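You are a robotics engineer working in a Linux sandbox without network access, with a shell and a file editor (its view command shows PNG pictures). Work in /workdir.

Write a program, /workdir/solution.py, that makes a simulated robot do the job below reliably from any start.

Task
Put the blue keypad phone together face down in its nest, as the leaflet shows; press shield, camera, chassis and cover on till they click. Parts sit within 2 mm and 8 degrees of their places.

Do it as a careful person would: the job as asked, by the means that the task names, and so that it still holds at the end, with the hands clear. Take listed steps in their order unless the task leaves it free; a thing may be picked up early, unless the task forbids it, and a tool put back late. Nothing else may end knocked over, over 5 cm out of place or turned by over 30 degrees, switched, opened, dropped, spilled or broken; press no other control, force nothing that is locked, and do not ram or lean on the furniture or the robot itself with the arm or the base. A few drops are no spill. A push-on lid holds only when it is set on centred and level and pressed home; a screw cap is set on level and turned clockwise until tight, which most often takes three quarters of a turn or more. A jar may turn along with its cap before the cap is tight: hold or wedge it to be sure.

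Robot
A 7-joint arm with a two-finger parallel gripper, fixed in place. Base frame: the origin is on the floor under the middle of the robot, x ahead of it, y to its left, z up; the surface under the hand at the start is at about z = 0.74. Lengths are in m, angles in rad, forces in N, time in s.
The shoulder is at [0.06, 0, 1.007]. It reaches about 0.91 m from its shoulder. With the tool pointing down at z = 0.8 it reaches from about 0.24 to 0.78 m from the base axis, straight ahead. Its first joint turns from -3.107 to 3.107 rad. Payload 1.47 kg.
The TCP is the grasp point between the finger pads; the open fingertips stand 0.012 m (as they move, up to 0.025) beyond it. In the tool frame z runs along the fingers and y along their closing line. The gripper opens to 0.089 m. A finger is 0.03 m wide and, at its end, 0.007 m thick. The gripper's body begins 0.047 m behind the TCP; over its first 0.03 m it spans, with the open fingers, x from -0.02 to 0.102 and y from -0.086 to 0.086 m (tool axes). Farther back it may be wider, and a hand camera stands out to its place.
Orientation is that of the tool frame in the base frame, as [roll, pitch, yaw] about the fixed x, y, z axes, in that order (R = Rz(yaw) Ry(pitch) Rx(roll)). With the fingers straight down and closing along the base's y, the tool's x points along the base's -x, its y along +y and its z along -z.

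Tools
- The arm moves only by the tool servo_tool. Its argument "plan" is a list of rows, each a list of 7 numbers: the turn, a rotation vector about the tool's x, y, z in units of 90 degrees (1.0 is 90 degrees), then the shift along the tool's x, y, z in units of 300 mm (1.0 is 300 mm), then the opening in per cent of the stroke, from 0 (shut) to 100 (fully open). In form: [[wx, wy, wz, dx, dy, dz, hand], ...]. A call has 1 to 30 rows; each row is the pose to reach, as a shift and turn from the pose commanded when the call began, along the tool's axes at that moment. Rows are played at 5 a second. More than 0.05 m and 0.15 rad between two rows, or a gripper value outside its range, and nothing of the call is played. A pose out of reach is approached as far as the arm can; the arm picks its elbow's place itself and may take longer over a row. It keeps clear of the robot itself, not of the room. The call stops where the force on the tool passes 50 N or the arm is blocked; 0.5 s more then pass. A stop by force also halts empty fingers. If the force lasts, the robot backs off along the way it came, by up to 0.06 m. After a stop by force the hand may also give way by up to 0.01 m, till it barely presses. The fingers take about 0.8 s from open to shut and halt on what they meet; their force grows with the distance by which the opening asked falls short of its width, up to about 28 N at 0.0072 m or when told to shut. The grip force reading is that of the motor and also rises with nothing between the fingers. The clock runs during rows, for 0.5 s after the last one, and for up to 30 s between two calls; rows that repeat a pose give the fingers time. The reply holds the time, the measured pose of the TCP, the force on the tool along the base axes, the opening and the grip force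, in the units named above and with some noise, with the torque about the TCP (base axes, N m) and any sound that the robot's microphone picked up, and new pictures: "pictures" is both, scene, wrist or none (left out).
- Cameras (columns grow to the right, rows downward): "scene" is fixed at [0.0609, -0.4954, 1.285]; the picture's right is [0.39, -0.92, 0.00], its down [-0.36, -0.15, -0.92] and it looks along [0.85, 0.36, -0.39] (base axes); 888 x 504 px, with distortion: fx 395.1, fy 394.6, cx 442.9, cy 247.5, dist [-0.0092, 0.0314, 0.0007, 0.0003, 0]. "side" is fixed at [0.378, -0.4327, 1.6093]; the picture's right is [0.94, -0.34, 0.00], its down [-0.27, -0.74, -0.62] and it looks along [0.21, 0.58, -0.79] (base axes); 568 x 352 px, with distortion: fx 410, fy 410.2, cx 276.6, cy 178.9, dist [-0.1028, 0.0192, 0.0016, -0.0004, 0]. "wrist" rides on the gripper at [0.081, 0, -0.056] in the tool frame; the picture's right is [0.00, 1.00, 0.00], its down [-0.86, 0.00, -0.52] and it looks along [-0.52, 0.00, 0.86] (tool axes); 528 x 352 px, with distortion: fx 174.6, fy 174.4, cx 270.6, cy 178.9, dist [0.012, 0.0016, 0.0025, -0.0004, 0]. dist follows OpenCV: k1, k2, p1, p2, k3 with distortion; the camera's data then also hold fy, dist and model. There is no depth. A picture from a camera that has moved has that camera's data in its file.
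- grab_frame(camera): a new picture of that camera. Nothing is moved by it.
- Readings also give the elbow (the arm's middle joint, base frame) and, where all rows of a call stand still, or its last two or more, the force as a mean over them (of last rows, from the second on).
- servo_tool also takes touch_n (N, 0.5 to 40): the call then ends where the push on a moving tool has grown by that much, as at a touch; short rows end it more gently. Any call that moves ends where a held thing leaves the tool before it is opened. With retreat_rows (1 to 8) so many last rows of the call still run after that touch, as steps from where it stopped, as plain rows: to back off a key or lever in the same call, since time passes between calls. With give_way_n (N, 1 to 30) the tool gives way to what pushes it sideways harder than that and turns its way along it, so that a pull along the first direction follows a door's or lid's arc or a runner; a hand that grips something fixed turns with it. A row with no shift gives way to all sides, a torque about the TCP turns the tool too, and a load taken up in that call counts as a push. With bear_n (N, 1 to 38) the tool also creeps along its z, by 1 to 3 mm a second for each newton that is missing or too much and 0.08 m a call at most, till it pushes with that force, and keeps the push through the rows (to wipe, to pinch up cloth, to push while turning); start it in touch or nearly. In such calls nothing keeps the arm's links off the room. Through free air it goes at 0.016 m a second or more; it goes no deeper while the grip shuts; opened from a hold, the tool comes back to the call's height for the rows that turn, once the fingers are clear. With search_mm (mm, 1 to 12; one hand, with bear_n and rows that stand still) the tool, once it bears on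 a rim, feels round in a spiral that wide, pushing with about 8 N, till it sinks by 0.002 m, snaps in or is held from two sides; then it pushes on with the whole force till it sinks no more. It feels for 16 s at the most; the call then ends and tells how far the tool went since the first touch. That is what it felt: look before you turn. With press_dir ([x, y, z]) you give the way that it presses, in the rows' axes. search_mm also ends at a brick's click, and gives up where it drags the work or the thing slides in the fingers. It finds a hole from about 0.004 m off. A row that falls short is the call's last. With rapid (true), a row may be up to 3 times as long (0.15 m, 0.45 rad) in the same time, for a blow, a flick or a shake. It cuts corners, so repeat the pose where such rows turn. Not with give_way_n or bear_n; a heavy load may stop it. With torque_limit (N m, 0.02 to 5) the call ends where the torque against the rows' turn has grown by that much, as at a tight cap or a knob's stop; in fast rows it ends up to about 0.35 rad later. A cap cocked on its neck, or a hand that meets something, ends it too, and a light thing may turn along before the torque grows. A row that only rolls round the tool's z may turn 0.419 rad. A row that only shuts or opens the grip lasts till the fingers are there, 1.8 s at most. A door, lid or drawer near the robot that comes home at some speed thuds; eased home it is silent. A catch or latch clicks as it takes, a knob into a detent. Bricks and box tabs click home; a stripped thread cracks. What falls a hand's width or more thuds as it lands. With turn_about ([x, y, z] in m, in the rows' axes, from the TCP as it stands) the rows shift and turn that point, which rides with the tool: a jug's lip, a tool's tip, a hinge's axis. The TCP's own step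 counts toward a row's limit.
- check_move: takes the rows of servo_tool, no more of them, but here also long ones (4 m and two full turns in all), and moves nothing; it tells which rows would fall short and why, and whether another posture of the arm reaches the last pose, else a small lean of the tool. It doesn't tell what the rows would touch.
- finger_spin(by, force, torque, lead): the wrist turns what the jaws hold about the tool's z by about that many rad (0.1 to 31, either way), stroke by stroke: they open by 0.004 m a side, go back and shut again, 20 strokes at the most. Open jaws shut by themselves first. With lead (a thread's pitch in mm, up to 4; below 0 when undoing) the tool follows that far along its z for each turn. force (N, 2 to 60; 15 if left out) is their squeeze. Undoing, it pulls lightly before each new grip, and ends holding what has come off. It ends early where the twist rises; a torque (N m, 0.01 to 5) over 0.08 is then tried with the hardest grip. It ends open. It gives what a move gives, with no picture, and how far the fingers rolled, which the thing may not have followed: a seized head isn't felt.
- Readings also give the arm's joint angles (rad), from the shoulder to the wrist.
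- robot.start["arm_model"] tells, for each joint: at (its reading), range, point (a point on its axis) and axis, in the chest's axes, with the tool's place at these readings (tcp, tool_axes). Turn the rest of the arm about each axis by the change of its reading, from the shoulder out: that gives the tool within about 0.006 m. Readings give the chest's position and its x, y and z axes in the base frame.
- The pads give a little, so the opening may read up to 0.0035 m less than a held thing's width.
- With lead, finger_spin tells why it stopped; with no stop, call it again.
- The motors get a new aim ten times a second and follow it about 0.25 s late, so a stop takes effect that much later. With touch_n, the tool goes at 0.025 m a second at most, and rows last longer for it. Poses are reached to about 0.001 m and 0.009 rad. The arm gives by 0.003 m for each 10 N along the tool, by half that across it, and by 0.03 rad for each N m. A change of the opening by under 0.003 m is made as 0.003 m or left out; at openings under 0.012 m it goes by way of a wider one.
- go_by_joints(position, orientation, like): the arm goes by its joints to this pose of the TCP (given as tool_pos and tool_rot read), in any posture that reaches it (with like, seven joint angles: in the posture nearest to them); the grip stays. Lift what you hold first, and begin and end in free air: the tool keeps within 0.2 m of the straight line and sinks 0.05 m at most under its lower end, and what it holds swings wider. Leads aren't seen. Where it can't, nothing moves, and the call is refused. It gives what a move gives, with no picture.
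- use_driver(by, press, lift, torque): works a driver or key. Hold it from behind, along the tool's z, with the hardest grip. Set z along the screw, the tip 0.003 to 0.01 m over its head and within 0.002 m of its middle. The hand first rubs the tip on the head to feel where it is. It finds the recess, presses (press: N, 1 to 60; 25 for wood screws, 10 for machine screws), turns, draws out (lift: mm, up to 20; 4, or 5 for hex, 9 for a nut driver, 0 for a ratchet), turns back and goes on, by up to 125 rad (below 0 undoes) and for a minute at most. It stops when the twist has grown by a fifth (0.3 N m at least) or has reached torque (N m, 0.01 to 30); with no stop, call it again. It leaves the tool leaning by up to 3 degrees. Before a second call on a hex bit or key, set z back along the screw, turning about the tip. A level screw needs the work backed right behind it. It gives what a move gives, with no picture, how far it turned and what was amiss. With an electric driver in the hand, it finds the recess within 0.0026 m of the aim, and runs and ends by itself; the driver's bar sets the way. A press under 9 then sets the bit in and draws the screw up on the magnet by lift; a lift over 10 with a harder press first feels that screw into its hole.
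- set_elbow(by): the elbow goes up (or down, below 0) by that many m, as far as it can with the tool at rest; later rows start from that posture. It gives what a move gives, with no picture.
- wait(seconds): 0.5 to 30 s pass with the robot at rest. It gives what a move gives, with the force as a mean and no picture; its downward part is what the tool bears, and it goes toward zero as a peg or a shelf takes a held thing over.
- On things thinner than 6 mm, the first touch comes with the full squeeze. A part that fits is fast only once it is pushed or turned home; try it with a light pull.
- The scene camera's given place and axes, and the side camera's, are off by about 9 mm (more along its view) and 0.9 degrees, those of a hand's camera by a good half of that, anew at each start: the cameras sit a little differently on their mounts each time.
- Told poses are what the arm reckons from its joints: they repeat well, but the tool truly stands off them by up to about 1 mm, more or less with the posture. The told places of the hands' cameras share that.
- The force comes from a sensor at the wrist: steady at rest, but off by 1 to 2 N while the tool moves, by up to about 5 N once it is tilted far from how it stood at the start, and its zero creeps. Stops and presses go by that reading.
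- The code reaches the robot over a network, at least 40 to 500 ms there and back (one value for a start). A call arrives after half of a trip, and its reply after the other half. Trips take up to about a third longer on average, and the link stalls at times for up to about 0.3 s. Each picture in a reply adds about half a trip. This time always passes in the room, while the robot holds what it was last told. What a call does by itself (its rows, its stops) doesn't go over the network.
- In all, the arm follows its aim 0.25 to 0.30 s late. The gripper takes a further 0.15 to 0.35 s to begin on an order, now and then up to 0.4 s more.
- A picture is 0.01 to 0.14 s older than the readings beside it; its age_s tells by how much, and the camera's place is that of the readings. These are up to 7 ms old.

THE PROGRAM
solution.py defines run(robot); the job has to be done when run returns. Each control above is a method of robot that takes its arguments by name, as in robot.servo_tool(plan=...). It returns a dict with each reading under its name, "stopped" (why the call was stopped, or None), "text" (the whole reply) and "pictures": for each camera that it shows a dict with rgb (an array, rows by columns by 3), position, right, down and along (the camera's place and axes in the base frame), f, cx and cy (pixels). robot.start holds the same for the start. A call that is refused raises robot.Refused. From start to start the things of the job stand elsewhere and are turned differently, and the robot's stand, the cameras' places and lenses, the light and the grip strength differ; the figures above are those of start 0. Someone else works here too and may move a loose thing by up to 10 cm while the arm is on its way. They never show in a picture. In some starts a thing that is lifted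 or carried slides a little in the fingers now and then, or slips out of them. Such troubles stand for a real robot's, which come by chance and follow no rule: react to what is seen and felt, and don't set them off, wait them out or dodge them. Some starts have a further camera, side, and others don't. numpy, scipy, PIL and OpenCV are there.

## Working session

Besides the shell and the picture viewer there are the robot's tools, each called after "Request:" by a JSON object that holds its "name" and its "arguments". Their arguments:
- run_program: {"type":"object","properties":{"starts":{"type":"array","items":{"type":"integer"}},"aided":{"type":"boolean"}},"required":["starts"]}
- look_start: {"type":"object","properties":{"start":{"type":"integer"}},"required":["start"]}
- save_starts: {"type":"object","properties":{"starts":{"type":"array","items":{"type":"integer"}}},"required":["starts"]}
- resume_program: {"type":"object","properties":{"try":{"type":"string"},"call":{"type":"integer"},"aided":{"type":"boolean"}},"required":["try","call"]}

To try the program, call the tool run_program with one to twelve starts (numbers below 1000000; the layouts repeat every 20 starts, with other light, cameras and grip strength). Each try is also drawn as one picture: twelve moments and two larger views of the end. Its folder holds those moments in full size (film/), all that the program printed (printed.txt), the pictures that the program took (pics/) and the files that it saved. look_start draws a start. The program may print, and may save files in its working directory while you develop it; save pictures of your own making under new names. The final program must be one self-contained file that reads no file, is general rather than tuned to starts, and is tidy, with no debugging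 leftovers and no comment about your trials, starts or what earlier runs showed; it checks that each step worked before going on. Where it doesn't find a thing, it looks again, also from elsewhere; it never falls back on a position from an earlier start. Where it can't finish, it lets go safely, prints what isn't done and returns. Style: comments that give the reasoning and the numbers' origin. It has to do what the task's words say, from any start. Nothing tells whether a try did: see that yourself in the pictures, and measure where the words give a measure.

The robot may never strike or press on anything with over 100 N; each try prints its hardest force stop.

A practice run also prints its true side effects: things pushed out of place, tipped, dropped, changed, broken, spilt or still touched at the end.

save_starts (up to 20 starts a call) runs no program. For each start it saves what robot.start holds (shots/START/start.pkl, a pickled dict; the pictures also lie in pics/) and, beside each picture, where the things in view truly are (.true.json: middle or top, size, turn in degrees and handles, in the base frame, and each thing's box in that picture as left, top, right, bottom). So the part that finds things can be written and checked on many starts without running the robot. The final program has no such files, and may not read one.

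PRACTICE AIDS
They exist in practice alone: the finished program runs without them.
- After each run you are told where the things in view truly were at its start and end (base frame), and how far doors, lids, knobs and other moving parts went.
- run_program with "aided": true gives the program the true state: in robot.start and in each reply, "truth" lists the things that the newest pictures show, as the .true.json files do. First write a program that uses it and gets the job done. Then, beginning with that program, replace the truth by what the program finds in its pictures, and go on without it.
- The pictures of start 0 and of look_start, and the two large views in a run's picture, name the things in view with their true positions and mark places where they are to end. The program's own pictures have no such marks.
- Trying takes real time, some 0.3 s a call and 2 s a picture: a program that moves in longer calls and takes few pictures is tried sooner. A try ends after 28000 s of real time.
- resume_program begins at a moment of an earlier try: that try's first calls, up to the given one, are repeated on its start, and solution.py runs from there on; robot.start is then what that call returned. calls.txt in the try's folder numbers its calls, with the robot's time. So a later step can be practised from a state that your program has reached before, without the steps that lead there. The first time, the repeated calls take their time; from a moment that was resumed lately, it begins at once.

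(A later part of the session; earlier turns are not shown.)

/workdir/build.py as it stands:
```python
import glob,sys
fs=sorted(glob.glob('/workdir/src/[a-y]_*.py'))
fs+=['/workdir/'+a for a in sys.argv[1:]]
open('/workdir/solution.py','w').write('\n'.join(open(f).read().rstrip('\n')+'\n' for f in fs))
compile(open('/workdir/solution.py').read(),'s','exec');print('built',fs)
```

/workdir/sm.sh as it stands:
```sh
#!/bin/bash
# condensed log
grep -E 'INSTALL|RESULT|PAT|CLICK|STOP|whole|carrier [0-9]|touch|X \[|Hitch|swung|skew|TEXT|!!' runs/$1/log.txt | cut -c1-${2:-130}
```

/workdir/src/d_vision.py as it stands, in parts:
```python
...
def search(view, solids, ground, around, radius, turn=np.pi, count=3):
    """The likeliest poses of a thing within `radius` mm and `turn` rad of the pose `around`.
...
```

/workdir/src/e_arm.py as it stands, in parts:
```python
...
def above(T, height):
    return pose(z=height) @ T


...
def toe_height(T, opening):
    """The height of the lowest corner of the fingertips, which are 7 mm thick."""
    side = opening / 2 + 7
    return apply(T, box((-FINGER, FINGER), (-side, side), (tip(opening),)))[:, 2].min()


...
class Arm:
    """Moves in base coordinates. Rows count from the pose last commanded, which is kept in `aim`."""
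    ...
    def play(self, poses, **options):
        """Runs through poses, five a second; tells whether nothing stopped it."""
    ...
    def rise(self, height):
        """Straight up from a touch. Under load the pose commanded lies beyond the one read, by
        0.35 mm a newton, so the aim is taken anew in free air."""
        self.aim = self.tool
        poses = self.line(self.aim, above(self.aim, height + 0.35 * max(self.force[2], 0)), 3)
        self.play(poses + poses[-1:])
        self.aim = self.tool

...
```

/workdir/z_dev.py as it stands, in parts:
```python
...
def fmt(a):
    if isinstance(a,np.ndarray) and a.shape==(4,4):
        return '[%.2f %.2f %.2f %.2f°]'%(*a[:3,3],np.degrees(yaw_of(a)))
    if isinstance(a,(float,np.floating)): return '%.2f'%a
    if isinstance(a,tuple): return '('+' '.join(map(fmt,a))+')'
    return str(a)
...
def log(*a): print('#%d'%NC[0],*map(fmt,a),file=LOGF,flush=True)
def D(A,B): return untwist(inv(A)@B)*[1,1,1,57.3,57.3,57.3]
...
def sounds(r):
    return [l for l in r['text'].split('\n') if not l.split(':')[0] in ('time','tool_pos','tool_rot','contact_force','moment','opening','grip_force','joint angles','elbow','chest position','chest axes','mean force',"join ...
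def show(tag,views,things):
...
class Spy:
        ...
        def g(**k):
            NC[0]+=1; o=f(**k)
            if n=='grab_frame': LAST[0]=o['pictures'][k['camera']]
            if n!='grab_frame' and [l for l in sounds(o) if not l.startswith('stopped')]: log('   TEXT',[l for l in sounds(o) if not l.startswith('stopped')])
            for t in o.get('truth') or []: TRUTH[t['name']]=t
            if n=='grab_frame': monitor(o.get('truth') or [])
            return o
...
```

```bash
cd /workdir && sed -i "s/'mean force',/'mean force','stops so far',/" z_dev.py && sed -i 's/| cut/| grep -v "stops so far" | cut/' sm.sh; sed -n '93,108p' runs/016_start4/calls.txt | tr '\n' ';'; echo; sed -n '80,87p' runs/016_start1/calls.txt | tr '\n' ';'; echo; ls runs/016_start4 | grep -v ^ov_; cat runs/016_start4/printed.txt | head; grep -h "in grip\|carried" runs/01[56]_*/log.txt | awk '{print}' | wc -l; python - <<'E'
import re,glob,collections
R=collections.defaultdict(list)
for f in sorted(glob.glob('/workdir/runs/01[56]_*/log.txt')):
    n=None;g=None
    for l in open(f):
        if 'INSTALL' in l: n=l.split('INSTALL ')[1].split(' t=')[0]
        m=re.search(r'(in grip|carried) (\S+) \[([^\]]*)\].*TRUE \[(\d+), (-?\d+)\].*\[(\S+) (\S+) \S+ \S+°\]',l)
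        if m:
            v=list(map(float,m[3].split()));a=v[0] if n in('motor','torch') else v[1]
            e=(float(m[4])-float(m[6]),float(m[5])-float(m[7]))
            if m[1]=='in grip': g=(float(m[2]),a,e)
            else: R[n].append('%.1f/%.1f:%.1f/%.1f(%.0f)'%(g[0],float(m[2]),g[1],a,((e[0]-g[2][0])**2+(e[1]-g[2][1])**2)**.5))
for n,v in R.items(): print(n,' '.join(v[:11]))
E
```

```text
93 176.7 s servo_tool;94 178.3 s servo_tool;95 179.7 s servo_tool;96 181.5 s servo_tool;97 182.5 s servo_tool;98 185.1 s servo_tool;99 187.1 s servo_tool;100 191.1 s servo_tool;101 191.1 s grab_frame;102 195.7 s servo_tool;103 197.2 s servo_tool;104 198.6 s servo_tool;105 200.0 s servo_tool;106 201.5 s servo_tool;107 202.4 s servo_tool;108 205.0 s servo_tool;
80 158.4 s servo_tool;81 161.3 s servo_tool;82 161.4 s grab_frame;83 163.9 s servo_tool;84 165.4 s servo_tool;85 165.6 s grab_frame;86 167.3 s servo_tool;87 169.3 s servo_tool;
calls.txt
film
film.png
log.txt
pics
printed.txt
solution.py
states.pkl
views.pkl
Not done: the motor is out of reach. Still to be fitted: motor, torch, SIM, speaker, chassis, battery, cover
220
shell 0.6/0.7:-0.4/-0.1(0) 0.6/0.7:-0.5/0.0(1) 0.6/0.7:0.1/0.0(0) 0.3/0.5:0.0/-0.0(1) 0.4/0.5:-1.1/-0.1(1) 0.4/0.5:-0.9/-0.1(1) 0.4/0.5:-1.1/-0.1(1) 0.4/0.5:-1.1/-0.1(1) 0.4/0.5:-1.0/-0.0(0) 0.4/0.5:-1.1/-0.1(1) 0.4/0.5:-1.2/-0.1(0)
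menu pad 0.4/0.3:0.0/0.3(1) 0.4/0.3:-0.7/0.5(0) 0.5/0.5:0.2/-0.0(0) 0.5/0.4:-0.4/0.4(1) -0.0/0.3:2.3/-2.9(0) 0.1/0.5:-2.0/2.5(0) 0.4/0.3:-1.1/0.4(0) 0.0/0.4:-2.2/2.5(1) 0.1/0.5:-1.8/2.3(0)
number pad 0.9/0.9:-0.6/0.1(0) 0.8/0.8:-0.3/-0.1(0) 0.9/0.9:-0.1/-0.0(1) 0.9/0.9:-0.5/0.0(1) 0.8/0.8:-0.9/0.0(1) 0.9/0.9:-0.1/-0.0(0) 0.8/0.8:-0.8/-0.1(0) 0.9/0.9:-0.3/0.0(1) 0.9/0.9:-0.3/0.0(0)
earpiece 0.7/0.5:0.3/-0.3(1) 0.5/0.6:0.0/-0.9(0) 0.8/0.4:0.1/0.1(0) 0.7/0.6:-0.0/0.1(0) 0.8/0.6:-0.3/-0.3(0) 0.6/0.7:1.4/0.2(1) 0.6/0.6:-0.1/-1.4(0) 0.9/0.5:-0.0/-0.7(0) 0.5/0.6:1.2/-0.3(0)
screen 0.7/0.6:-0.8/0.1(0) 0.7/0.8:-0.8/0.3(1) 0.6/0.7:-0.4/0.3(0) 0.8/0.8:-0.3/0.2(1) 0.6/0.6:-0.5/0.2(1) 0.7/0.9:0.6/0.1(0) 0.7/0.8:-0.5/0.2(1) 0.6/0.7:-0.9/0.6(1) 0.8/0.9:0.5/0.2(1)
board 0.7/0.7:-0.7/0.0(1) 0.6/0.7:-0.7/0.1(1) 0.6/0.7:-0.6/-0.2(0) 0.6/0.7:-0.1/0.0(0) 0.6/0.7:-0.6/0.0(0) 0.7/0.7:0.1/0.1(1) 0.6/0.7:-0.8/0.1(0) 0.7/0.7:-0.2/0.1(1) 0.6/0.7:-0.3/0.0(0)
camera 0.7/0.7:-0.7/0.3(0) 0.8/0.9:0.1/0.1(0) -0.0/0.7:2.2/-1.4(1) 0.8/0.8:-0.7/-0.0(1) 0.8/0.7:-0.1/0.5(1) 0.7/0.8:0.1/-0.2(1) 0.8/0.9:0.2/0.2(0) 0.7/0.8:-0.1/0.7(0) 0.7/0.9:0.8/0.3(0)
shield 0.3/0.1:-1.7/1.0(1) 0.2/0.3:-0.6/0.6(0) 0.2/0.4:-0.7/-0.9(1) 0.1/0.5:-1.9/0.3(0) 0.6/0.2:-0.5/0.3(1) 0.3/0.2:1.4/-2.0(1) -0.1/0.1:-2.3/-7.4(1) 0.6/0.5:-1.3/0.3(0) 0.5/0.6:-0.7/-0.0(0) 0.6/0.6:0.4/-0.8(1) 0.2/0.6:-1.3/1.6(1)
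motor -0.1/0.6:-0.5/0.1(1) 0.1/0.3:-2.9/2.2(1) 0.1/0.7:-1.1/1.2(1) 0.5/0.7:-0.1/0.2(0) 0.2/0.6:-1.0/0.2(1) 0.7/0.7:0.3/0.3(1)
torch 0.9/0.7:-0.0/-0.5(1) 0.8/0.7:0.2/-0.3(0) 0.9/0.7:1.4/-0.9(0) 0.8/0.6:0.3/-0.8(1)
SIM 0.6/0.7:0.2/-0.2(0) 0.5/0.6:-0.3/0.6(1) 0.6/0.4:0.3/-0.6(1) 0.6/0.7:0.3/0.1(1)
speaker 0.8/0.8:-0.6/-0.4(0) 0.8/0.8:-0.7/-0.2(0) 0.7/0.7:-1.2/-0.4(1) 0.8/0.8:0.1/-0.4(0)
chassis 0.8/0.8:-0.4/0.1(1) 0.8/0.7:-0.6/0.1(0) 0.8/0.8:-0.4/0.1(0) 0.7/0.8:-0.2/0.0(2)
battery 0.7/0.8:0.6/0.1(0) 0.6/0.7:-1.0/-0.1(0) 0.7/0.8:-0.4/0.0(1)
cover 0.7/0.7:0.6/0.0(2) 0.6/0.8:-0.0/0.0(1) 0.6/0.8:0.2/0.1(0)
```

```bash
cd /workdir && cat > x_exp.py <<'E'
def run(robot):
    arm=Arm(robot); arm.asked=38.5
    A=arm.tool; print('start',fmt(A),toe_height(A,42),arm.opening,arm.force)
    for k in range(3):
        ok=arm.play([above(A,3),above(A,3),A,A]); print('hop',ok,fmt(arm.tool),toe_height(arm.tool,42),arm.force,arm.reply['stopped'])
    for d in np.arange(0.3,2.5,0.3):
        ok=arm.play([above(A,3),above(A,3),above(A,-d),above(A,-d)]); print('d',round(d,1),ok,D(A,arm.tool),round(toe_height(arm.tool,42),2),arm.force,arm.reply['moment'],arm.reply['stopped'])
    arm.rise(10)
E
python build.py z_dev.py x_exp.py
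```

```text
built ['/workdir/src/a_head.py', '/workdir/src/b_shapes.py', '/workdir/src/c_parts.py', '/workdir/src/d_vision.py', '/workdir/src/e_arm.py', '/workdir/src/f_parts.py', '/workdir/src/g_job.py', '/workdir/z_dev.py', '/workdir/x_exp.py']
```

Request:
{"name": "resume_program", "arguments": {"try": "016_start1", "call": 83, "aided": true}}

```text
start 1: the program ran to its end; ended at 182 s after 12 calls; force stops 0; side effects: kp nav is still touched; picture: runs/017_start1/film.png
truly, at the start (base frame, m): blue front shell middle [0.33, 0.544, 0.756], turned -52.0 degrees; white number pad middle [0.716, 0.377, 0.755], turned -52.0 degrees; green menu pad middle [0.554, 0.341, 0.755], turned -52.0 degrees; long green board middle [0.221, 0.682, 0.754], turned -52.0 degrees; small screen module middle [0.67, 0.437, 0.754], turned -52.0 degrees; black earpiece middle [0.61, 0.388, 0.754], turned -52.0 degrees; white torch module middle [0.675, 0.304, 0.755], turned -52.0 degrees; coin motor middle [0.707, 0.263, 0.755], turned -52.0 degrees; ringer speaker middle [0.6, 0.282, 0.755], turned -52.0 degrees; yellow sim card middle [0.644, 0.225, 0.753], turned -52.0 degrees; small grey battery middle [0.429, 0.633, 0.756], turned -52.0 degrees; steel board shield middle [0.763, 0.316, 0.755], turned -52.0 degrees; square camera middle [0.643, 0.346, 0.755], turned -52.0 degrees; rear chassis middle [0.275, 0.613, 0.757], turned -52.0 degrees; blue battery cover middle [0.348, 0.735, 0.756], turned 38.0 degrees; housing rest middle [0.318, 0.647, 0.746], turned -52.0 degrees
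truly, at the end (base frame, m): blue front shell middle [0.489, 0.485, 0.757], turned -45.0 degrees; white number pad middle [0.716, 0.377, 0.755], turned -52.0 degrees; green menu pad middle [0.485, 0.481, 0.773], turned -45.0 degrees; long green board middle [0.221, 0.682, 0.754], turned -52.0 degrees; small screen module middle [0.67, 0.437, 0.754], turned -52.0 degrees; black earpiece middle [0.61, 0.388, 0.754], turned -52.0 degrees; white torch module middle [0.675, 0.304, 0.755], turned -52.0 degrees; coin motor middle [0.707, 0.263, 0.755], turned -52.0 degrees; ringer speaker middle [0.6, 0.282, 0.755], turned -52.0 degrees; yellow sim card middle [0.644, 0.225, 0.753], turned -52.0 degrees; small grey battery middle [0.429, 0.633, 0.756], turned -52.0 degrees; steel board shield middle [0.763, 0.316, 0.755], turned -52.0 degrees; square camera middle [0.643, 0.346, 0.755], turned -52.0 degrees; rear chassis middle [0.275, 0.613, 0.757], turned -52.0 degrees; blue battery cover middle [0.348, 0.735, 0.756], turned 38.0 degrees; module rest middle [0.662, 0.329, 0.746], turned -52.0 degrees
start [483.90 480.70 787.90 45.09°] 764.0005360925923 42.0 [-0.3  0.1  0.3]
hop True [484.30 480.70 788.30 44.98°] 764.4005360925921 [-0.1 -0.2  0.2] None
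hop True [484.50 480.50 787.80 44.98°] 763.9005360925921 [-0.1 -0.2  0.2] None
hop True [484.40 480.60 787.90 44.98°] 764.0005360925923 [ 0.3 -0.3  0.3] None
d 0.3 True [ 0.28  0.42  0.1   0.   -0.    0.11] 763.9 [-0.2 -0.6  0.5] [0.09, -0.02, 0.0] None
d 0.6 True [ 0.35  0.35  0.9   0.   -0.    0.11] 763.1 [ 0.  -0.5  0.2] [0.08, -0.01, 0.0] None
d 0.9 True [ 0.43  0.56  1.2   0.   -0.    0.11] 762.8 [-0.4 -0.1  0.4] [0.03, -0.06, 0.01] None
d 1.2 True [ 0.35  0.49  1.    0.   -0.    0.11] 763.0 [ 0.  -0.1  0.3] [0.02, 0.0, 0.01] None
d 1.5 True [ 0.36  0.07  1.4   0.   -0.    0.11] 762.6 [-0.1 -0.1  0. ] [0.01, -0.01, 0.0] None
d 1.8 True [ 0.57  0.56  2.2   0.   -0.    0.11] 761.8 [-0.2  0.   0.2] [0.0, -0.03, 0.0] None
d 2.1 True [ 0.57  0.56  2.3   0.   -0.    0.11] 761.7 [-0.1 -0.3  0.4] [0.05, -0.01, 0.0] None
d 2.4 True [ 0.57  0.56  2.4   0.   -0.    0.11] 761.6 [-0.4  0.1  0.4] [0.0, -0.06, 0.01] None
```

```bash
cd /workdir && ls && wc -l src/*.py && cat src/a_head.py src/b_shapes.py src/c_parts.py
```

```text
X012.npy
X14.npy
build.py
dev.py
dev2.py
ed.py
geo.py
lib0.py
mont.py
nests.pkl
o3.txt
old_vision.py
pics
r1.py
r2.py
r3.py
r4.py
refine.py
runs
shots
sm.sh
solution.py
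src
src_v1
src_v2
start0
survey.py
survey2.py
t1.py
t10.py
t11.py
t12.py
t2.py
t3.py
t4.py
t5.py
t6.py
t7.py
t8.py
t9.py
v
x_exp.py
x_land.py
z_dev.py
z_names.py
   49 src/a_head.py
   38 src/b_shapes.py
   89 src/c_parts.py
  243 src/d_vision.py
  195 src/e_arm.py
   83 src/f_parts.py
  538 src/g_job.py
 1235 total
from collections import namedtuple

import cv2
import numpy as np
from scipy.optimize import least_squares
from scipy.spatial.transform import Rotation


# ---------------------------------------------------------------------------------------------
# Poses: 4 x 4 matrices, lengths in mm
# ---------------------------------------------------------------------------------------------

def pose(x=0.0, y=0.0, z=0.0, yaw=0.0):
    T = np.eye(4)
    T[:2, :2] = [[np.cos(yaw), -np.sin(yaw)], [np.sin(yaw), np.cos(yaw)]]
    T[:3, 3] = x, y, z
    return T


def twist(v):
    """The pose of a shift v[:3] and a rotation vector v[3:]."""
    T = pose(*v[:3])
    T[:3, :3] = Rotation.from_rotvec(v[3:]).as_matrix()
    return T


def untwist(T):
    return np.r_[T[:3, 3], Rotation.from_matrix(T[:3, :3]).as_rotvec()]


def inv(T):
    return np.linalg.inv(T)


def apply(T, points):
    return np.asarray(points, float) @ T[:3, :3].T + T[:3, 3]


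def yaw_of(T):
    return np.arctan2(T[1, 0], T[0, 0])


def wrap(angle, period=2 * np.pi):
    return (angle + period / 2) % period - period / 2


def unit(angle):
    return np.array([np.cos(angle), np.sin(angle)])


# ---------------------------------------------------------------------------------------------
# Drawings of the things: upright prisms and flat prints
# ---------------------------------------------------------------------------------------------

Solid = namedtuple('Solid', 'outlines z0 z1 top sides')


def rect(w, h, x=0.0, y=0.0, r=0.0):
    """Counter-clockwise outline of a rectangle about (x, y) with corner radius r."""
    arc = np.linspace(0, np.pi / 2, 6) if r else [0.0]
    corners = [(1, 1), (-1, 1), (-1, -1), (1, -1)]
    return np.array([np.array([x + i * (w / 2 - r), y + j * (h / 2 - r)])
                     + r * unit(a + k * np.pi / 2) for k, (i, j) in enumerate(corners) for a in arc])


def disc(d, x=0.0, y=0.0):
    return rect(d, d, x, y, d / 2)


def arrow(w, h, x, y):
    """A triangle that points along +y from its base at y."""
    return np.array([[x - w / 2, y], [x + w / 2, y], [x, y + h]])


def dim(colour, by):
    return tuple(int(by * c) for c in colour)


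def prism(outline, z0, z1, top, side=None, holes=()):
    """The walls of holes get less light than the outer ones."""
    side = side or dim(top, 0.8)
    return Solid([outline] + [hole[::-1] for hole in holes], z0, z1, top,
                 [side] + [dim(side, 0.5)] * len(holes))


def flat(outline, z, colour):
    return prism(outline, z, z, colour)

# The makers' sizes and prints, in mm, measured in rectified close-ups. A part's frame sits in the
# middle of its underside, y toward the phone's top end. Colours are as seen in white light.
MAT, TABLE = (125, 125, 125), (75, 105, 125)
BLACK, RED, GOLD, STEEL = (45, 45, 45), (175, 60, 50), (190, 160, 105), (165, 165, 150)
BLUE, GREEN, CREAM, WHITE = (65, 95, 145), (50, 95, 65), (190, 185, 165), (205, 205, 195)
CORNERS = [(1, 1), (-1, 1), (-1, -1), (1, -1)]


def fence(w, h, x, y):
    """The low wall that rings a seat on the board."""
    return prism(rect(w + 1.4, h + 1.4, x, y), 1, 2.3, (52, 55, 52), (32, 32, 32), [rect(w, h, x, y)])


def corner_walls(w, h, y, length, thick, z0, z1, top, side):
    """Eight short walls at the corners of a seat of w by h."""
    walls = [(length, thick, (w - length) / 2, (h + thick) / 2),
             (thick, length, (w + thick) / 2, (h - length) / 2)]
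    return [prism(rect(a, b, i * dx, y + j * dy), z0, z1, top, side)
            for i, j in CORNERS for a, b, dx, dy in walls]


def key_mat(length, rows, colour, arrow_y):
    return [prism(rect(42, length, r=2), 2.8, 4, colour), flat(arrow(4, 4, -6.2, arrow_y), 4, RED),
            *[flat(disc(3.2, x, y), 4, (55, 55, 55)) for x in (-12.5, 0, 12.5) for y in rows]]


NEST = [prism(rect(95.3, 167.4), -13.5, -8.6, (130, 135, 135), (70, 75, 75)),
        flat(arrow(18, 12, 0, 69.3), -8.6, RED),
        *[flat(disc(6.8, 39.9 * i, 76 * j), -6.6, STEEL) for i, j in CORNERS],
        prism(rect(63.7, 129.6), -8.6, -0.3, CREAM, (130, 125, 110)),
        *corner_walls(55.8, 121.7, 0, 22.5, 3.5, -0.3, 3.6, (191, 186, 166), (130, 125, 110))]

SHELL_INSIDE = rect(49.2, 115.4, r=5.8)
KEY_HOLES = [rect(38.6, 12.5, 0, -5.5, 1), rect(38.6, 36.3, 0, -33, 1)]
DECK, WELL = rect(51.1, 117.7, r=7.2), rect(36, 52.6, 0, -9.2)
WINDOWS = [rect(28.3, 19.1, 0, -9.6), rect(13.2, 5.8, 0, 10.8)]
DRAWINGS = {
    'shell': [prism(rect(54, 120, r=8), 0, 2.8, BLUE, (66, 95, 145), [SHELL_INSIDE]),
              prism(rect(50.6, 116.6, r=6.5), 2.8, 5.8, BLUE, (66, 95, 145), [SHELL_INSIDE]),
              prism(SHELL_INSIDE, 0, 1.2, (55, 55, 55), None, KEY_HOLES),
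              *[flat(hole, 0.2, (105, 105, 100)) for hole in KEY_HOLES],
              flat(rect(38.4, 38.3, 0, 25, 0.7), 1.2, (135, 150, 148)),
              flat(rect(11.8, 3.8, 0, 51.3), 1.2, (125, 120, 108))],
    'menu pad': key_mat(15, [0], (115, 170, 115), 1.7),
    'number pad': key_mat(39, [-14.55, -4.85, 4.85, 14.55], WHITE, 14.5),
    'earpiece': [prism(rect(16, 7), 0, 3, BLACK), flat(rect(6.3, 4.2, r=0.7), 3, (145, 145, 135)),
                 flat(rect(2.1, 2.8, -5.5), 3, GOLD), flat(rect(2.1, 2.8, 5.5), 3, GOLD)],
    'screen': [prism(rect(41, 41), 0, 3, (190, 190, 180)), flat(arrow(6.4, 6, 0, 12), 3, RED),
               flat(rect(20, 11, 0, -14.4), 3, (200, 140, 50))],
    'board': [prism(rect(48, 113.6, r=5.5), 0, 1, GREEN),
              fence(11.5, 11.5, -15.1, 47.3), fence(10.5, 10.5, 0, 47.3),
              fence(11.5, 9.5, 15.1, 47.3), fence(23.4, 16.5, 0, -46.3),
              flat(rect(28.6, 14.6, 0, 27.2), 1, (45, 78, 55)), flat(rect(23, 16, 0, -46.3), 1, (45, 78, 55)),
              flat(rect(8.1, 8.1, 0, 47.3), 1, BLACK), flat(rect(9.3, 9.3, -6.7, 27.3), 1, BLACK),
              flat(rect(8, 6.9, 6.4, 27.3), 1, BLACK), flat(rect(25, 14.7, 0, -9), 1, BLACK),
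              *[flat(rect(2.4, 3.4, x, y), 1, GOLD) for x in (-5.5, -0.8, 3.95) for y in (-6.2, -11.85)],
              prism(rect(11.2, 3.8, 0, 11.1), 1, 2.5, BLACK),
              *[flat(rect(2, 3.2, x, 11.1), 2.5, GOLD) for x in (-3.45, 0, 3.45)],
              *corner_walls(31.4, 17.4, 27.2, 5, 0.6, 1, 2.3, STEEL, STEEL),
              *corner_walls(26.5, 16.6, -9, 5, 0.6, 1, 2.6, STEEL, STEEL)],
    'camera': [prism(rect(9, 9), 0, 5, (58, 56, 58), (30, 30, 30)), flat(disc(6.4), 5, (60, 60, 68)),
               flat(disc(3.1), 5, (75, 85, 115))],
    'shield': [prism(rect(30, 16), 0, 3, STEEL),
               *[flat(disc(1.3, x, y), 3, BLACK) for x in (-8.9, 0, 8.9) for y in (-3.9, 3.9)]],
    'motor': [prism(disc(10), 0, 4, (150, 148, 135)), flat(disc(7.6), 4, RED)],
    'torch': [prism(rect(10, 8), 0, 5, WHITE), flat(disc(5), 5, (165, 165, 150)),
              flat(disc(3), 5, (205, 185, 75))],
    'SIM': [prism(rect(25, 15), 0, 1, (225, 190, 50)), flat(rect(11, 4.4), 1, (150, 125, 35)),
            flat(np.array([[8.4, -7.2], [12.2, -7.2], [12.2, -3.4]]), 1, BLACK)],
    'speaker': [prism(rect(22, 15), 0, 4, BLACK), flat(rect(18.4, 11.3, r=5), 4, STEEL),
                flat(rect(14.8, 7.7, r=3.6), 4, (190, 125, 65))],
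    'chassis': [prism(rect(53.7, 120, r=8), 0, 5.9, (150, 150, 145), (150, 150, 145), [DECK]),
                prism(DECK, 4.6, 7.5, (60, 60, 60), (60, 60, 60), [WELL]),
                prism(WELL, 3.8, 4.6, (50, 50, 50), None, WINDOWS),
                flat(WELL, 0.1, (70, 70, 70)),
                flat(rect(29.4, 11.6, 0, 26.2), 7.5, (230, 230, 215)),
                flat(rect(22, 6.5, 0, 26.2), 7.5, (165, 165, 155)),
                flat(rect(6.7, 6.7, 0, 47), 7.5, (25, 25, 25)),
                flat(rect(6.7, 5.8, 15.1, 47), 7.5, (25, 25, 25))],
    'battery': [prism(rect(34, 50), 0, 5, (195, 195, 188), (110, 110, 110)),
                flat(rect(33.4, 9.9, 0, 19.85), 5, (62, 112, 102)),
                *[flat(rect(2.4, 4.5, x, 21.6), 5, GOLD) for x in (-3.7, 0, 3.7)],
                flat(rect(20.6, 4.7, 0, -17.7), 5, (115, 115, 110))],
    'cover': [prism(rect(53.8, 119.8, r=8.3), 1, 6, (58, 90, 145)),
              flat(rect(27.5, 12.5, 6.45, 46.9, 1.2), 6, (38, 38, 36)),
              flat(disc(6.4, 0, 46.9), 6, (58, 65, 82)), flat(disc(5.5, 14.8, 46.9), 6, (225, 218, 165)),
              *[flat(rect(17, 1.2, 0, y), 6, (70, 75, 90)) for y in (-43.4, -45.8, -48.2)]],
}
```

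```bash
cd /workdir && cat src/d_vision.py src/e_arm.py
```

```text
# ---------------------------------------------------------------------------------------------
# Seeing: draw a thing into a picture, and move it till drawing and picture agree
# ---------------------------------------------------------------------------------------------

FINE = 4            # drawings are made this much finer than the picture, then averaged down
LENS_BLUR = 0.7     # px; how soft an edge is in the hand camera's pictures

# How far a fit may stray from its first guess (mm and rad, along the thing's own axes).
FLAT = (10, 10, 0.01, 1e-4, 1e-4, 0.3)      # lies level at a known height
LEVEL = (10, 10, 10, 1e-4, 1e-4, 0.3)       # lies level
FREE = (10, 10, 10, 0.2, 0.2, 0.3)

Fit = namedtuple('Fit', 'pose score seen info')


class View:
    """A picture, freed of lens distortion, with the camera's pose and the pixels it can trust."""

    def __init__(self, picture):
        self.K = np.array([[picture['f'], 0, picture['cx']],
                           [0, picture.get('fy', picture['f']), picture['cy']], [0, 0, 1.0]])
        h, w = picture['rgb'].shape[:2]
        u, v = cv2.initUndistortRectifyMap(self.K, np.array(picture.get('dist', [0.0] * 5), float),
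                                           None, self.K, (w, h), cv2.CV_32FC1)
        self.rgb = cv2.remap(picture['rgb'].astype(np.float32), u, v, cv2.INTER_CUBIC,
                             borderMode=cv2.BORDER_REPLICATE)
        self.clear = ((u > 1) & (u < w - 2) & (v > 1) & (v < h - 2)).astype(np.uint8)
        axes = np.array([picture['right'], picture['down'], picture['along']], float).T
        self.told = pose(*(1000 * np.array(picture['position'], float)))
        self.told[:3, :3] = Rotation.from_matrix(axes).as_matrix()
        self.camera = self.told

    def project(self, T, points):
        """Pixels of points given in the frame T; what is behind the lens lands far outside."""
        q = apply(inv(self.camera) @ T, points)
        return (q[:, :2] / np.maximum(q[:, 2:], 5.0)) * self.K.diagonal()[:2] + self.K[:2, 2]

    def hide(self, T, corners):
        """Distrust the pixels that a convex body covers."""
        hull = cv2.convexHull(np.round(self.project(T, corners) * 16).astype(np.int32))
        cv2.fillConvexPoly(self.clear, hull, 0, shift=4)

    def plan(self, T, size, scale):
        """The picture as a map of the plane z = 0 of T, `scale` mm a pixel, and its valid part."""
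        w, h = (int(round(s / scale)) for s in size)
        to_plane = np.array([[scale, 0, -scale * (w - 1) / 2], [0, -scale, scale * (h - 1) / 2],
                             [0, 0, 0], [0, 0, 1]])
        H = self.K @ (inv(self.camera) @ T)[:3] @ to_plane
        flags = cv2.INTER_LINEAR | cv2.WARP_INVERSE_MAP
        ahead = H[2, 0] * np.arange(w) + H[2, 1] * np.arange(h)[:, None] + H[2, 2] > 0
        valid = cv2.warpPerspective(self.clear * 255, H, (w, h), flags=flags) > 250
        return cv2.warpPerspective(self.rgb, H, (w, h), flags=flags), valid & ahead


def draw(view, things, box):
    """Paints things [(solids, pose)] from the bottom up into the pixel box (u0, v0, u1, v1).

    Gives a fine image of face numbers, and for each number (thing's index, colour, height).
    Going up slab by slab hides what is hidden, as the camera is above all of them.
    """
    u0, v0, u1, v1 = box
    image = np.zeros(((v1 - v0) * FINE, (u1 - u0) * FINE), np.uint8)
    faces = {None: 0}
    eyes = [apply(inv(T), view.camera[:3, 3])[:2] for _, T in things]

    def pixels(T, outline, z):
        uv = view.project(T, np.c_[outline, np.full(len(outline), z)])
        return np.round(((uv - (u0, v0) + 0.5) * FINE - 0.5) * 16).astype(np.int32)

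    def number(*face):
        return faces.setdefault(face, len(faces))

    solids = [(i, T, s) for i, (group, T) in enumerate(things) for s in group]
    levels = sorted({round(T[2, 3] + z, 1) for _, T, s in solids for z in (s.z0, s.z1)})
    for below, level in zip([-np.inf] + levels, levels):
        tops = []
        for i, T, s in solids:
            foot, head = round(T[2, 3] + s.z0, 1), round(T[2, 3] + s.z1, 1)
            if foot <= below and level <= head:
                za, zb = s.z0 + below - foot, s.z1 + level - head
                for o, side in zip(s.outlines, s.sides):
                    edge, sight = np.roll(o, -1, 0) - o, eyes[i] - o
                    facing = edge[:, 1] * sight[:, 0] > edge[:, 0] * sight[:, 1]
                    a, b = pixels(T, o, za), pixels(T, o, zb)
                    n = number(i, side, (s.z0 + s.z1) / 2)
                    for quad in np.stack([a, np.roll(a, -1, 0), np.roll(b, -1, 0), b], 1)[facing]:
                        cv2.fillConvexPoly(image, quad, n, shift=4)
            if head == level:
                tops.append(([pixels(T, o, s.z1) for o in s.outlines], number(i, s.top, s.z1)))
        for outlines, n in tops:
            cv2.fillPoly(image, outlines, n, shift=4)
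    return image, list(faces)[1:]


def blur(image, sigma):
    return cv2.GaussianBlur(image, (0, 0), sigma).reshape(image.shape)


def corners_of(solids):
    return np.vstack([np.c_[s.outlines[0], np.full(len(s.outlines[0]), z)]
                      for s in solids for z in (s.z0, s.z1)])


def compare(view, solids, T, ground, others, sigma):
    """Compares a picture with the drawing of a thing before the colour `ground`, among `others`.

    Light and colour cast are unknown, so each face's colour is fitted, and only edges are compared
    (a band-pass at `sigma` px), which leaves out soft shadows. Gives the normal equations for a
    better pose, the edges' correlation under the drawing's own colours, and the share in view.
    """
    corners = corners_of(solids)
    uv = view.project(T, corners)
    size, margin = view.clear.shape[::-1], int(3 * sigma + 5)
    u0, v0 = np.clip(uv.min(0) - margin, 0, size).astype(int)
    u1, v1 = np.clip(uv.max(0) + margin, 0, size).astype(int)
    unseen = np.zeros((6, 6)), np.zeros(6), 0.0, 0.0
    if min(u1 - u0, v1 - v0) < 2 * margin:
        return unseen
    fine, faces = draw(view, [(solids, T), *others], (u0, v0, u1, v1))

    def share(numbers):
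        table = np.zeros(256, np.uint8)
        table[numbers] = 255
        small = cv2.resize(cv2.LUT(fine, table), (u1 - u0, v1 - v0), interpolation=cv2.INTER_AREA)
        return small.astype(np.float32) / 255

    paints = {ground: [0]}
    for n, (_, colour, _) in enumerate(faces, 1):
        paints.setdefault(colour, []).append(n)
    own = share([n for n, face in enumerate(faces, 1) if face[0] == 0]) > 0
    clear = view.clear[v0:v1, u0:u1].astype(np.float32)
    reach = 2 * int(1.5 * sigma + 2) + 1
    near = (cv2.dilate(own.astype(np.uint8), np.ones((reach, reach))) > 0) & (clear > 0)
    if near.sum() < 40:
        return unseen
    weights = [blur(clear, s)[..., None] + 1e-4 for s in (sigma, 2 * sigma + 1.5)]

    def edges(image):
        image = image * clear[..., None]
        return blur(image, sigma) / weights[0] - blur(image, 2 * sigma + 1.5) / weights[1]

    picture = view.rgb[v0:v1, u0:u1]
    shares = blur(np.dstack([share(numbers) for numbers in paints.values()]), LENS_BLUR)
    drawn = np.array(list(paints), np.float32)
    drawn *= picture[near].mean(0) / (shares[near] @ drawn).mean(0)
    basis = edges(shares)
    A, b = basis[near], edges(picture)[near]
    expected = A @ drawn
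    # Far from the right pose, free colours could fit by swapping light and dark, so the coarse
    # steps keep close to the drawing's own.
    stiff = np.diag(0.1 / sigma + max(sigma - 1, 0) * np.square(A).sum(0))
    colours = drawn + np.linalg.solve(A.T @ A + stiff, A.T @ (b - expected))
    model = basis @ colours.astype(np.float32)
    error = b - model[near]

    # How each pixel's point on the thing moves in the picture with each of the six freedoms.
    heights = np.full(256, -99, np.float32)
    heights[1:len(faces) + 1] = [z if i == 0 else -99 for i, _, z in faces]
    height = heights[fine[FINE // 2::FINE, FINE // 2::FINE]]
    height = np.maximum(cv2.dilate(height, np.ones((3, 3))), corners[:, 2].min())[near]
    v, u = np.nonzero(near)
    rays = np.c_[u + u0, v + v0, np.ones(len(u))] @ inv(view.K).T
    eye = inv(T) @ view.camera
    depth = (height - eye[2, 3]) / (rays @ eye[2, :3])
    points = apply(eye, rays * depth[:, None])
    du, dv = (np.gradient(model, axis=k)[near] * view.K[1 - k, 1 - k] for k in (1, 0))
    slope = np.stack([du, dv, -du * rays[:, :1] - dv * rays[:, 1:2]], -1) @ eye[:3, :3].T
    slope /= -depth[:, None, None]
    J = np.concatenate([slope, np.cross(points[:, None], slope)], -1).reshape(-1, 6)

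    # Large errors are edges that the drawing lacks, and count less. Neighbouring pixels and the
    # three colours share their errors, about ten to one.
    miss = np.linalg.norm(error, axis=1)
    trust = np.repeat(1 / (1 + (miss / (4 * np.median(miss) + 1e-3)) ** 2), 3)
    trust /= 10 * np.mean(miss ** 2) + 1e-3
    score = (expected * b).sum() / np.sqrt((expected ** 2).sum() * (b ** 2).sum() + 1e-9)
    hull = cv2.convexHull((uv - (u0, v0)).astype(np.float32))
    inside = cv2.fillConvexPoly(np.zeros_like(clear), hull.astype(np.int32), 1)
    seen = min(1.0, (inside * clear).sum() / cv2.contourArea(hull))
    return J.T @ (J * trust[:, None]), J.T @ (trust * error.ravel()), float(score), float(seen)


def fit(views, solids, guess, ground, others=(), spread=FLAT, coarse=2.5):
    """Refines a pose in all views at once; makes good an error of about twice `coarse` px."""
    T, prior, corners = guess, np.diag(1 / np.square(spread)), corners_of(solids[:1])
    for sigma in [s for s in (7.0, 4.0, 2.5, 1.5) if s <= coarse] + [0.7]:
        for _ in range(6):
            H, g, scores, seen = zip(*(compare(view, solids, T, ground, others, sigma) for view in views))
            step = twist(np.linalg.solve(sum(H) + prior, sum(g) + prior @ untwist(inv(T) @ guess)))
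            T = T @ step
            if np.abs(apply(step, corners) - corners).max() < 0.05 * sigma ** 1.5:
                break
    return Fit(T, np.dot(scores, seen) / (sum(seen) + 1e-9), max(seen), sum(H))


def search(view, solids, ground, around, radius, turn=np.pi, count=3):
    """The likeliest poses of a thing within `radius` mm and `turn` rad of the pose `around`.

    The thing's plan is slid over the picture's plan, both in the logarithm of brightness: there
    light and colour cast drop out, and the contrast of an edge can be matched too.
    """
    corners = corners_of(solids)
    half, top = np.linalg.norm(corners[:, :2], axis=1).max(), max(s.z1 for s in solids)
    scale = max(half / 22, 0.7)
    n = int(half / scale) + 4
    side = 2 * (n + int(radius / scale)) + 1
    plan, valid = view.plan(around @ pose(z=top), (side * scale,) * 2, scale / 2)
    plan, valid = (cv2.resize(a.astype(np.float32), (side, side), interpolation=cv2.INTER_AREA)
                   for a in (plan, valid))
    if not valid.any():
        return []

    def edges(image, weight):
        image = np.log(np.maximum(image, 0) + 0.1 * image[weight > 0].mean()) * weight[..., None]
        sharp, soft = (blur(image, s) / (blur(weight, s)[..., None] + 1e-4) for s in (1, 3))
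        band = (sharp - soft) * weight[..., None]
        return band - 0.5 * band.mean(2, keepdims=True)     # shadows change brightness, not hue

    plan = edges(plan, valid)
    energy = np.square(plan).sum(2)
    found = []
    for yaw in np.linspace(-turn, turn, 2 * int(turn * half / scale / 3) + 1) if turn else [0.0]:
        image = np.full(((2 * n + 1) * FINE,) * 2 + (3,), ground, np.float32)
        for s in sorted(solids, key=lambda s: s.z1):
            outlines = [(o @ pose(yaw=yaw)[:2, :2].T * (1, -1) / scale + n + 0.5) * FINE - 0.5
                        for o in s.outlines]
            cv2.fillPoly(image, [np.round(16 * o).astype(np.int32) for o in outlines], s.top, shift=4)
        image = cv2.resize(image, (2 * n + 1,) * 2, interpolation=cv2.INTER_AREA)
        area = cv2.dilate((np.abs(image - ground).sum(2) > 1).astype(np.float32), np.ones((5, 5)))
        pattern = edges(image, np.ones_like(area)) * area[..., None]
        match = 2 * cv2.matchTemplate(plan, pattern, cv2.TM_CCORR) / (
            cv2.matchTemplate(energy, area, cv2.TM_CCORR) + np.square(pattern).sum())
        for _ in range(count):
            _, best, _, (u, v) = cv2.minMaxLoc(match)
            cv2.circle(match, (u, v), n // 2, -1, -1)
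            x, y = (np.array([u, v]) + n - side // 2) * (scale, -scale)
            found.append((best, x, y, yaw))
    chosen = []
    for best, x, y, yaw in sorted(found, reverse=True):
        if all(np.hypot(x - a, y - b) > half / 2 or abs(wrap(yaw - c)) > 0.6 for _, a, b, c in chosen):
            chosen.append((best, x, y, yaw))
    return [(best, around @ pose(x, y, 0, yaw)) for best, x, y, yaw in chosen[:count]]

# ---------------------------------------------------------------------------------------------
# The arm
# ---------------------------------------------------------------------------------------------

SHOULDER = np.array([60.0, 0.0, 1007.0])
STROKE = 88.8       # mm between the open fingers
FINGER = 15.0       # half of a finger's width


def hand(heading, lean=0.0):
    """The tool pointing down with its camera toward `heading`; a lean tips the fingers that way."""
    return pose(yaw=heading) @ twist([0, 0, 0, 0, -lean, 0]) @ np.diag([1.0, -1, -1, 1])


def tip(opening):
    """How far the fingertips stand beyond the TCP: they swing on links of 55 mm."""
    return np.sqrt(55 ** 2 - (opening / 2 - 9) ** 2) - 29.85


def above(T, height):
    return pose(z=height) @ T


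def box(x, y, z):
    return [(a, b, c) for a in x for b in y for c in z]


def toe_height(T, opening):
    """The height of the lowest corner of the fingertips, which are 7 mm thick."""
    side = opening / 2 + 7
    return apply(T, box((-FINGER, FINGER), (-side, side), (tip(opening),)))[:, 2].min()


def raised(T, height):
    """The tool pose T, lifted if need be to have the fingertips at `height` whatever the opening."""
    return above(T, max(0, height - toe_height(T, 18)))


def bearing(T):
    return np.arctan2(T[1, 3] - SHOULDER[1], T[0, 3] - SHOULDER[0])


def tilt_of(T):
    """The level rotation vector that takes straight down into the tool's z."""
    return np.cross([0, 0, -1], T[:3, 2]) / np.sinc(np.arccos(min(-T[2, 2], 1)) / np.pi)


def heading_of(T):
    return yaw_of(twist([0, 0, 0, *-tilt_of(T)]) @ T)


def wrist_turn(T):
    """About the last joint's angle: the camera's heading, counted from straight outward."""
    return wrap(heading_of(T) - bearing(T))


def reachable(T):
    """The wrist sits 267 mm behind the TCP and 76 mm off its axis, at most 647 mm from the shoulder;
    7 mm of that are kept in hand. The last joint stops at 3.05 rad."""
    x, y, z = apply(inv(T), SHOULDER)
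    return np.hypot(np.hypot(x, y) - 76, z + 267) < 640 and abs(wrist_turn(T)) < 2.8


class Hitch(Exception):
    """A step went wrong, and may be tried again."""


class Arm:
    """Moves in base coordinates. Rows count from the pose last commanded, which is kept in `aim`."""

    def __init__(self, robot):
        self.robot = robot
        self.clicks = 0
        self.read(robot.start)
        self.aim, self.asked = self.tool, self.opening
        self.mount = None               # the hand camera's told pose in the tool frame
        self.mount_error = np.eye(4)    # its true pose in the told one

    def read(self, reply):
        self.reply = reply
        self.tool = pose(*(1000 * np.array(reply['tool_pos'], float)))
        self.tool[:3, :3] = Rotation.from_euler('xyz', reply['tool_rot']).as_matrix()
        self.opening = 1000 * reply['opening']
        self.force = np.array(reply['contact_force'], float)
        self.clicks += sum(reply.get('text', '').count(word) for word in ('snap', 'click'))

    def play(self, poses, **options):
        """Runs through poses, five a second; tells whether nothing stopped it."""
        for first in range(0, len(poses), 30):
            chunk = poses[first:first + 30]
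            steps = [untwist(inv(self.aim) @ T) for T in chunk]
            percent = float(np.clip(100 * self.asked / STROKE, 0, 100))
            plan = [[*(s[3:] / (np.pi / 2)).tolist(), *(s[:3] / 300).tolist(), percent] for s in steps]
            self.read(self.robot.servo_tool(plan=plan, **options))
            if self.reply['stopped'] or 'out of reach' in self.reply['text']:
                self.aim = self.tool
                return False
            self.aim = chunk[-1]
        return True

    @staticmethod
    def line(A, B, step):
        """Poses from A to B, `step` mm apart at most and eased at both ends. The hand turns by way
        of straight outward, since the last joint can't pass the opposite heading."""
        turn = wrist_turn(B) - wrist_turn(A) + wrap(bearing(B) - bearing(A))
        start = np.r_[A[:3, 3], tilt_of(A)]
        change = np.r_[B[:3, 3], tilt_of(B)] - start
        rows = max(np.linalg.norm(change[:3]) / step, (abs(turn) + np.linalg.norm(change[3:])) / 0.13)
        count = int(np.ceil(rows)) + 2 if rows > 1 else 1
        speeds = [min(k + 1, count - k, 3) for k in range(count)]
        return [twist(start + t * change) @ hand(heading_of(A) + t * turn)
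                for t in np.cumsum(speeds) / np.sum(speeds)]

    def go(self, *stops, step=25.0, opening=None, **options):
        """Goes through the given poses in straight lines and comes to rest."""
        if opening is not None:
            self.asked = opening
        poses = [self.aim]
        for T in stops:
            poses += self.line(poses[-1], T, step)
        if not self.play(poses[1:] + poses[-1:], **options):
            raise Hitch(self.reply['stopped'] or 'out of reach')

    def go_by_joints(self, T):
        """To T with the elbow up and the last joint near the middle of its range."""
        rpy = Rotation.from_matrix(T[:3, :3]).as_euler('xyz')
        self.read(self.robot.go_by_joints(position=(T[:3, 3] / 1000).tolist(), orientation=rpy.tolist(),
                                          like=[float(bearing(T)), 0, 0, 1.9, 0, 1.3, 0]))
        self.aim = self.tool

    def rise(self, height):
        """Straight up from a touch. Under load the pose commanded lies beyond the one read, by
        0.35 mm a newton, so the aim is taken anew in free air."""
        self.aim = self.tool
        poses = self.line(self.aim, above(self.aim, height + 0.35 * max(self.force[2], 0)), 3)
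        self.play(poses + poses[-1:])
        self.aim = self.tool

    def grip(self, opening):
        self.asked = opening
        self.play([self.aim] * 5)

    def holds(self):
        """Empty fingers get to within 0.7 mm of the opening asked."""
        return self.opening > self.asked + 1.8

    def miss(self, T, lever):
        """How far off T the fingertips are: along x, y and z, and by the turn at `lever` mm."""
        point = (0, 0, tip(self.opening))
        shift = apply(self.tool, point) - apply(T, point)
        return np.r_[shift, lever * untwist(self.tool @ inv(T))[5]]

    def land(self, T, within, lever, tries=24):
        """Comes to rest about `within` mm from T. The joints move in steps worth 0.5 to 1 mm, which
        leaves a scatter of 0.3 mm, so the hand hops anew till its reading is good."""
        for k in range(tries):
            miss = np.abs(self.miss(T, lever))
            if max(*(miss[:2] + 0.5 * miss[3]), miss[2] / 2) < within * (1 + k / 16):
                return True
            self.aim = self.aim @ twist(0.6 * untwist(inv(self.aim) @ self.tool))
            if not self.play([above(T, 3), above(T, 3), T, T]):
                return False
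        return False

    def feel(self, depth, force=2.0, step=1.0):
        """Sinks by `depth` mm at most, till the push has grown by `force`; tells whether it has."""
        count = int(np.ceil(depth / step))
        return not self.play([above(self.aim, -depth * (k + 1) / count) for k in range(count)],
                             touch_n=force)

    def sound_height(self, depth):
        """The height of what the fingertips meet within `depth` mm, or None. A stop may leave them
        a joint's step clear of it, so they go down again, by 1 mm or about 2.5 N."""
        if not self.feel(depth):
            return None
        self.play([above(self.aim, -1)] * 2)
        return toe_height(self.tool, self.opening)

    def look(self, width=0.0, margin=1.0):
        """A picture from the hand, less what its fingers hide when they hold a thing of `width`."""
        view = View(self.robot.grab_frame(camera='wrist')['pictures']['wrist'])
        if self.mount is None:
            self.mount = inv(self.tool) @ view.told
        view.tool = view.told @ inv(self.mount)
        view.camera = view.told @ self.mount_error
        y, z, m = max(self.opening, width) / 2, tip(self.opening), margin
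        for side in (1, -1):
            pad = box((-FINGER - m, FINGER + m), (side * (y - m), side * (y + 7 + m)), (z - 45, z + m))
            rib = box((-8 - m, 8 + m), (side * (y + 6), side * (y + 14 + m)), (z - 45, z - 9 + m))
            link = box((-18 - m, 18 + m), (side * (y + 4 - m), side * (y + 20 + m)), (z - 45, z - 38 + m))
            for body in (pad, rib, link + box((-18, 18), (side * 6, side * 88), (-60, -50))):
                view.hide(view.tool, body)
        view.hide(view.tool, box((-22, 22 + m), (-50, 50), (-70, -45 + m)))
        return view
```

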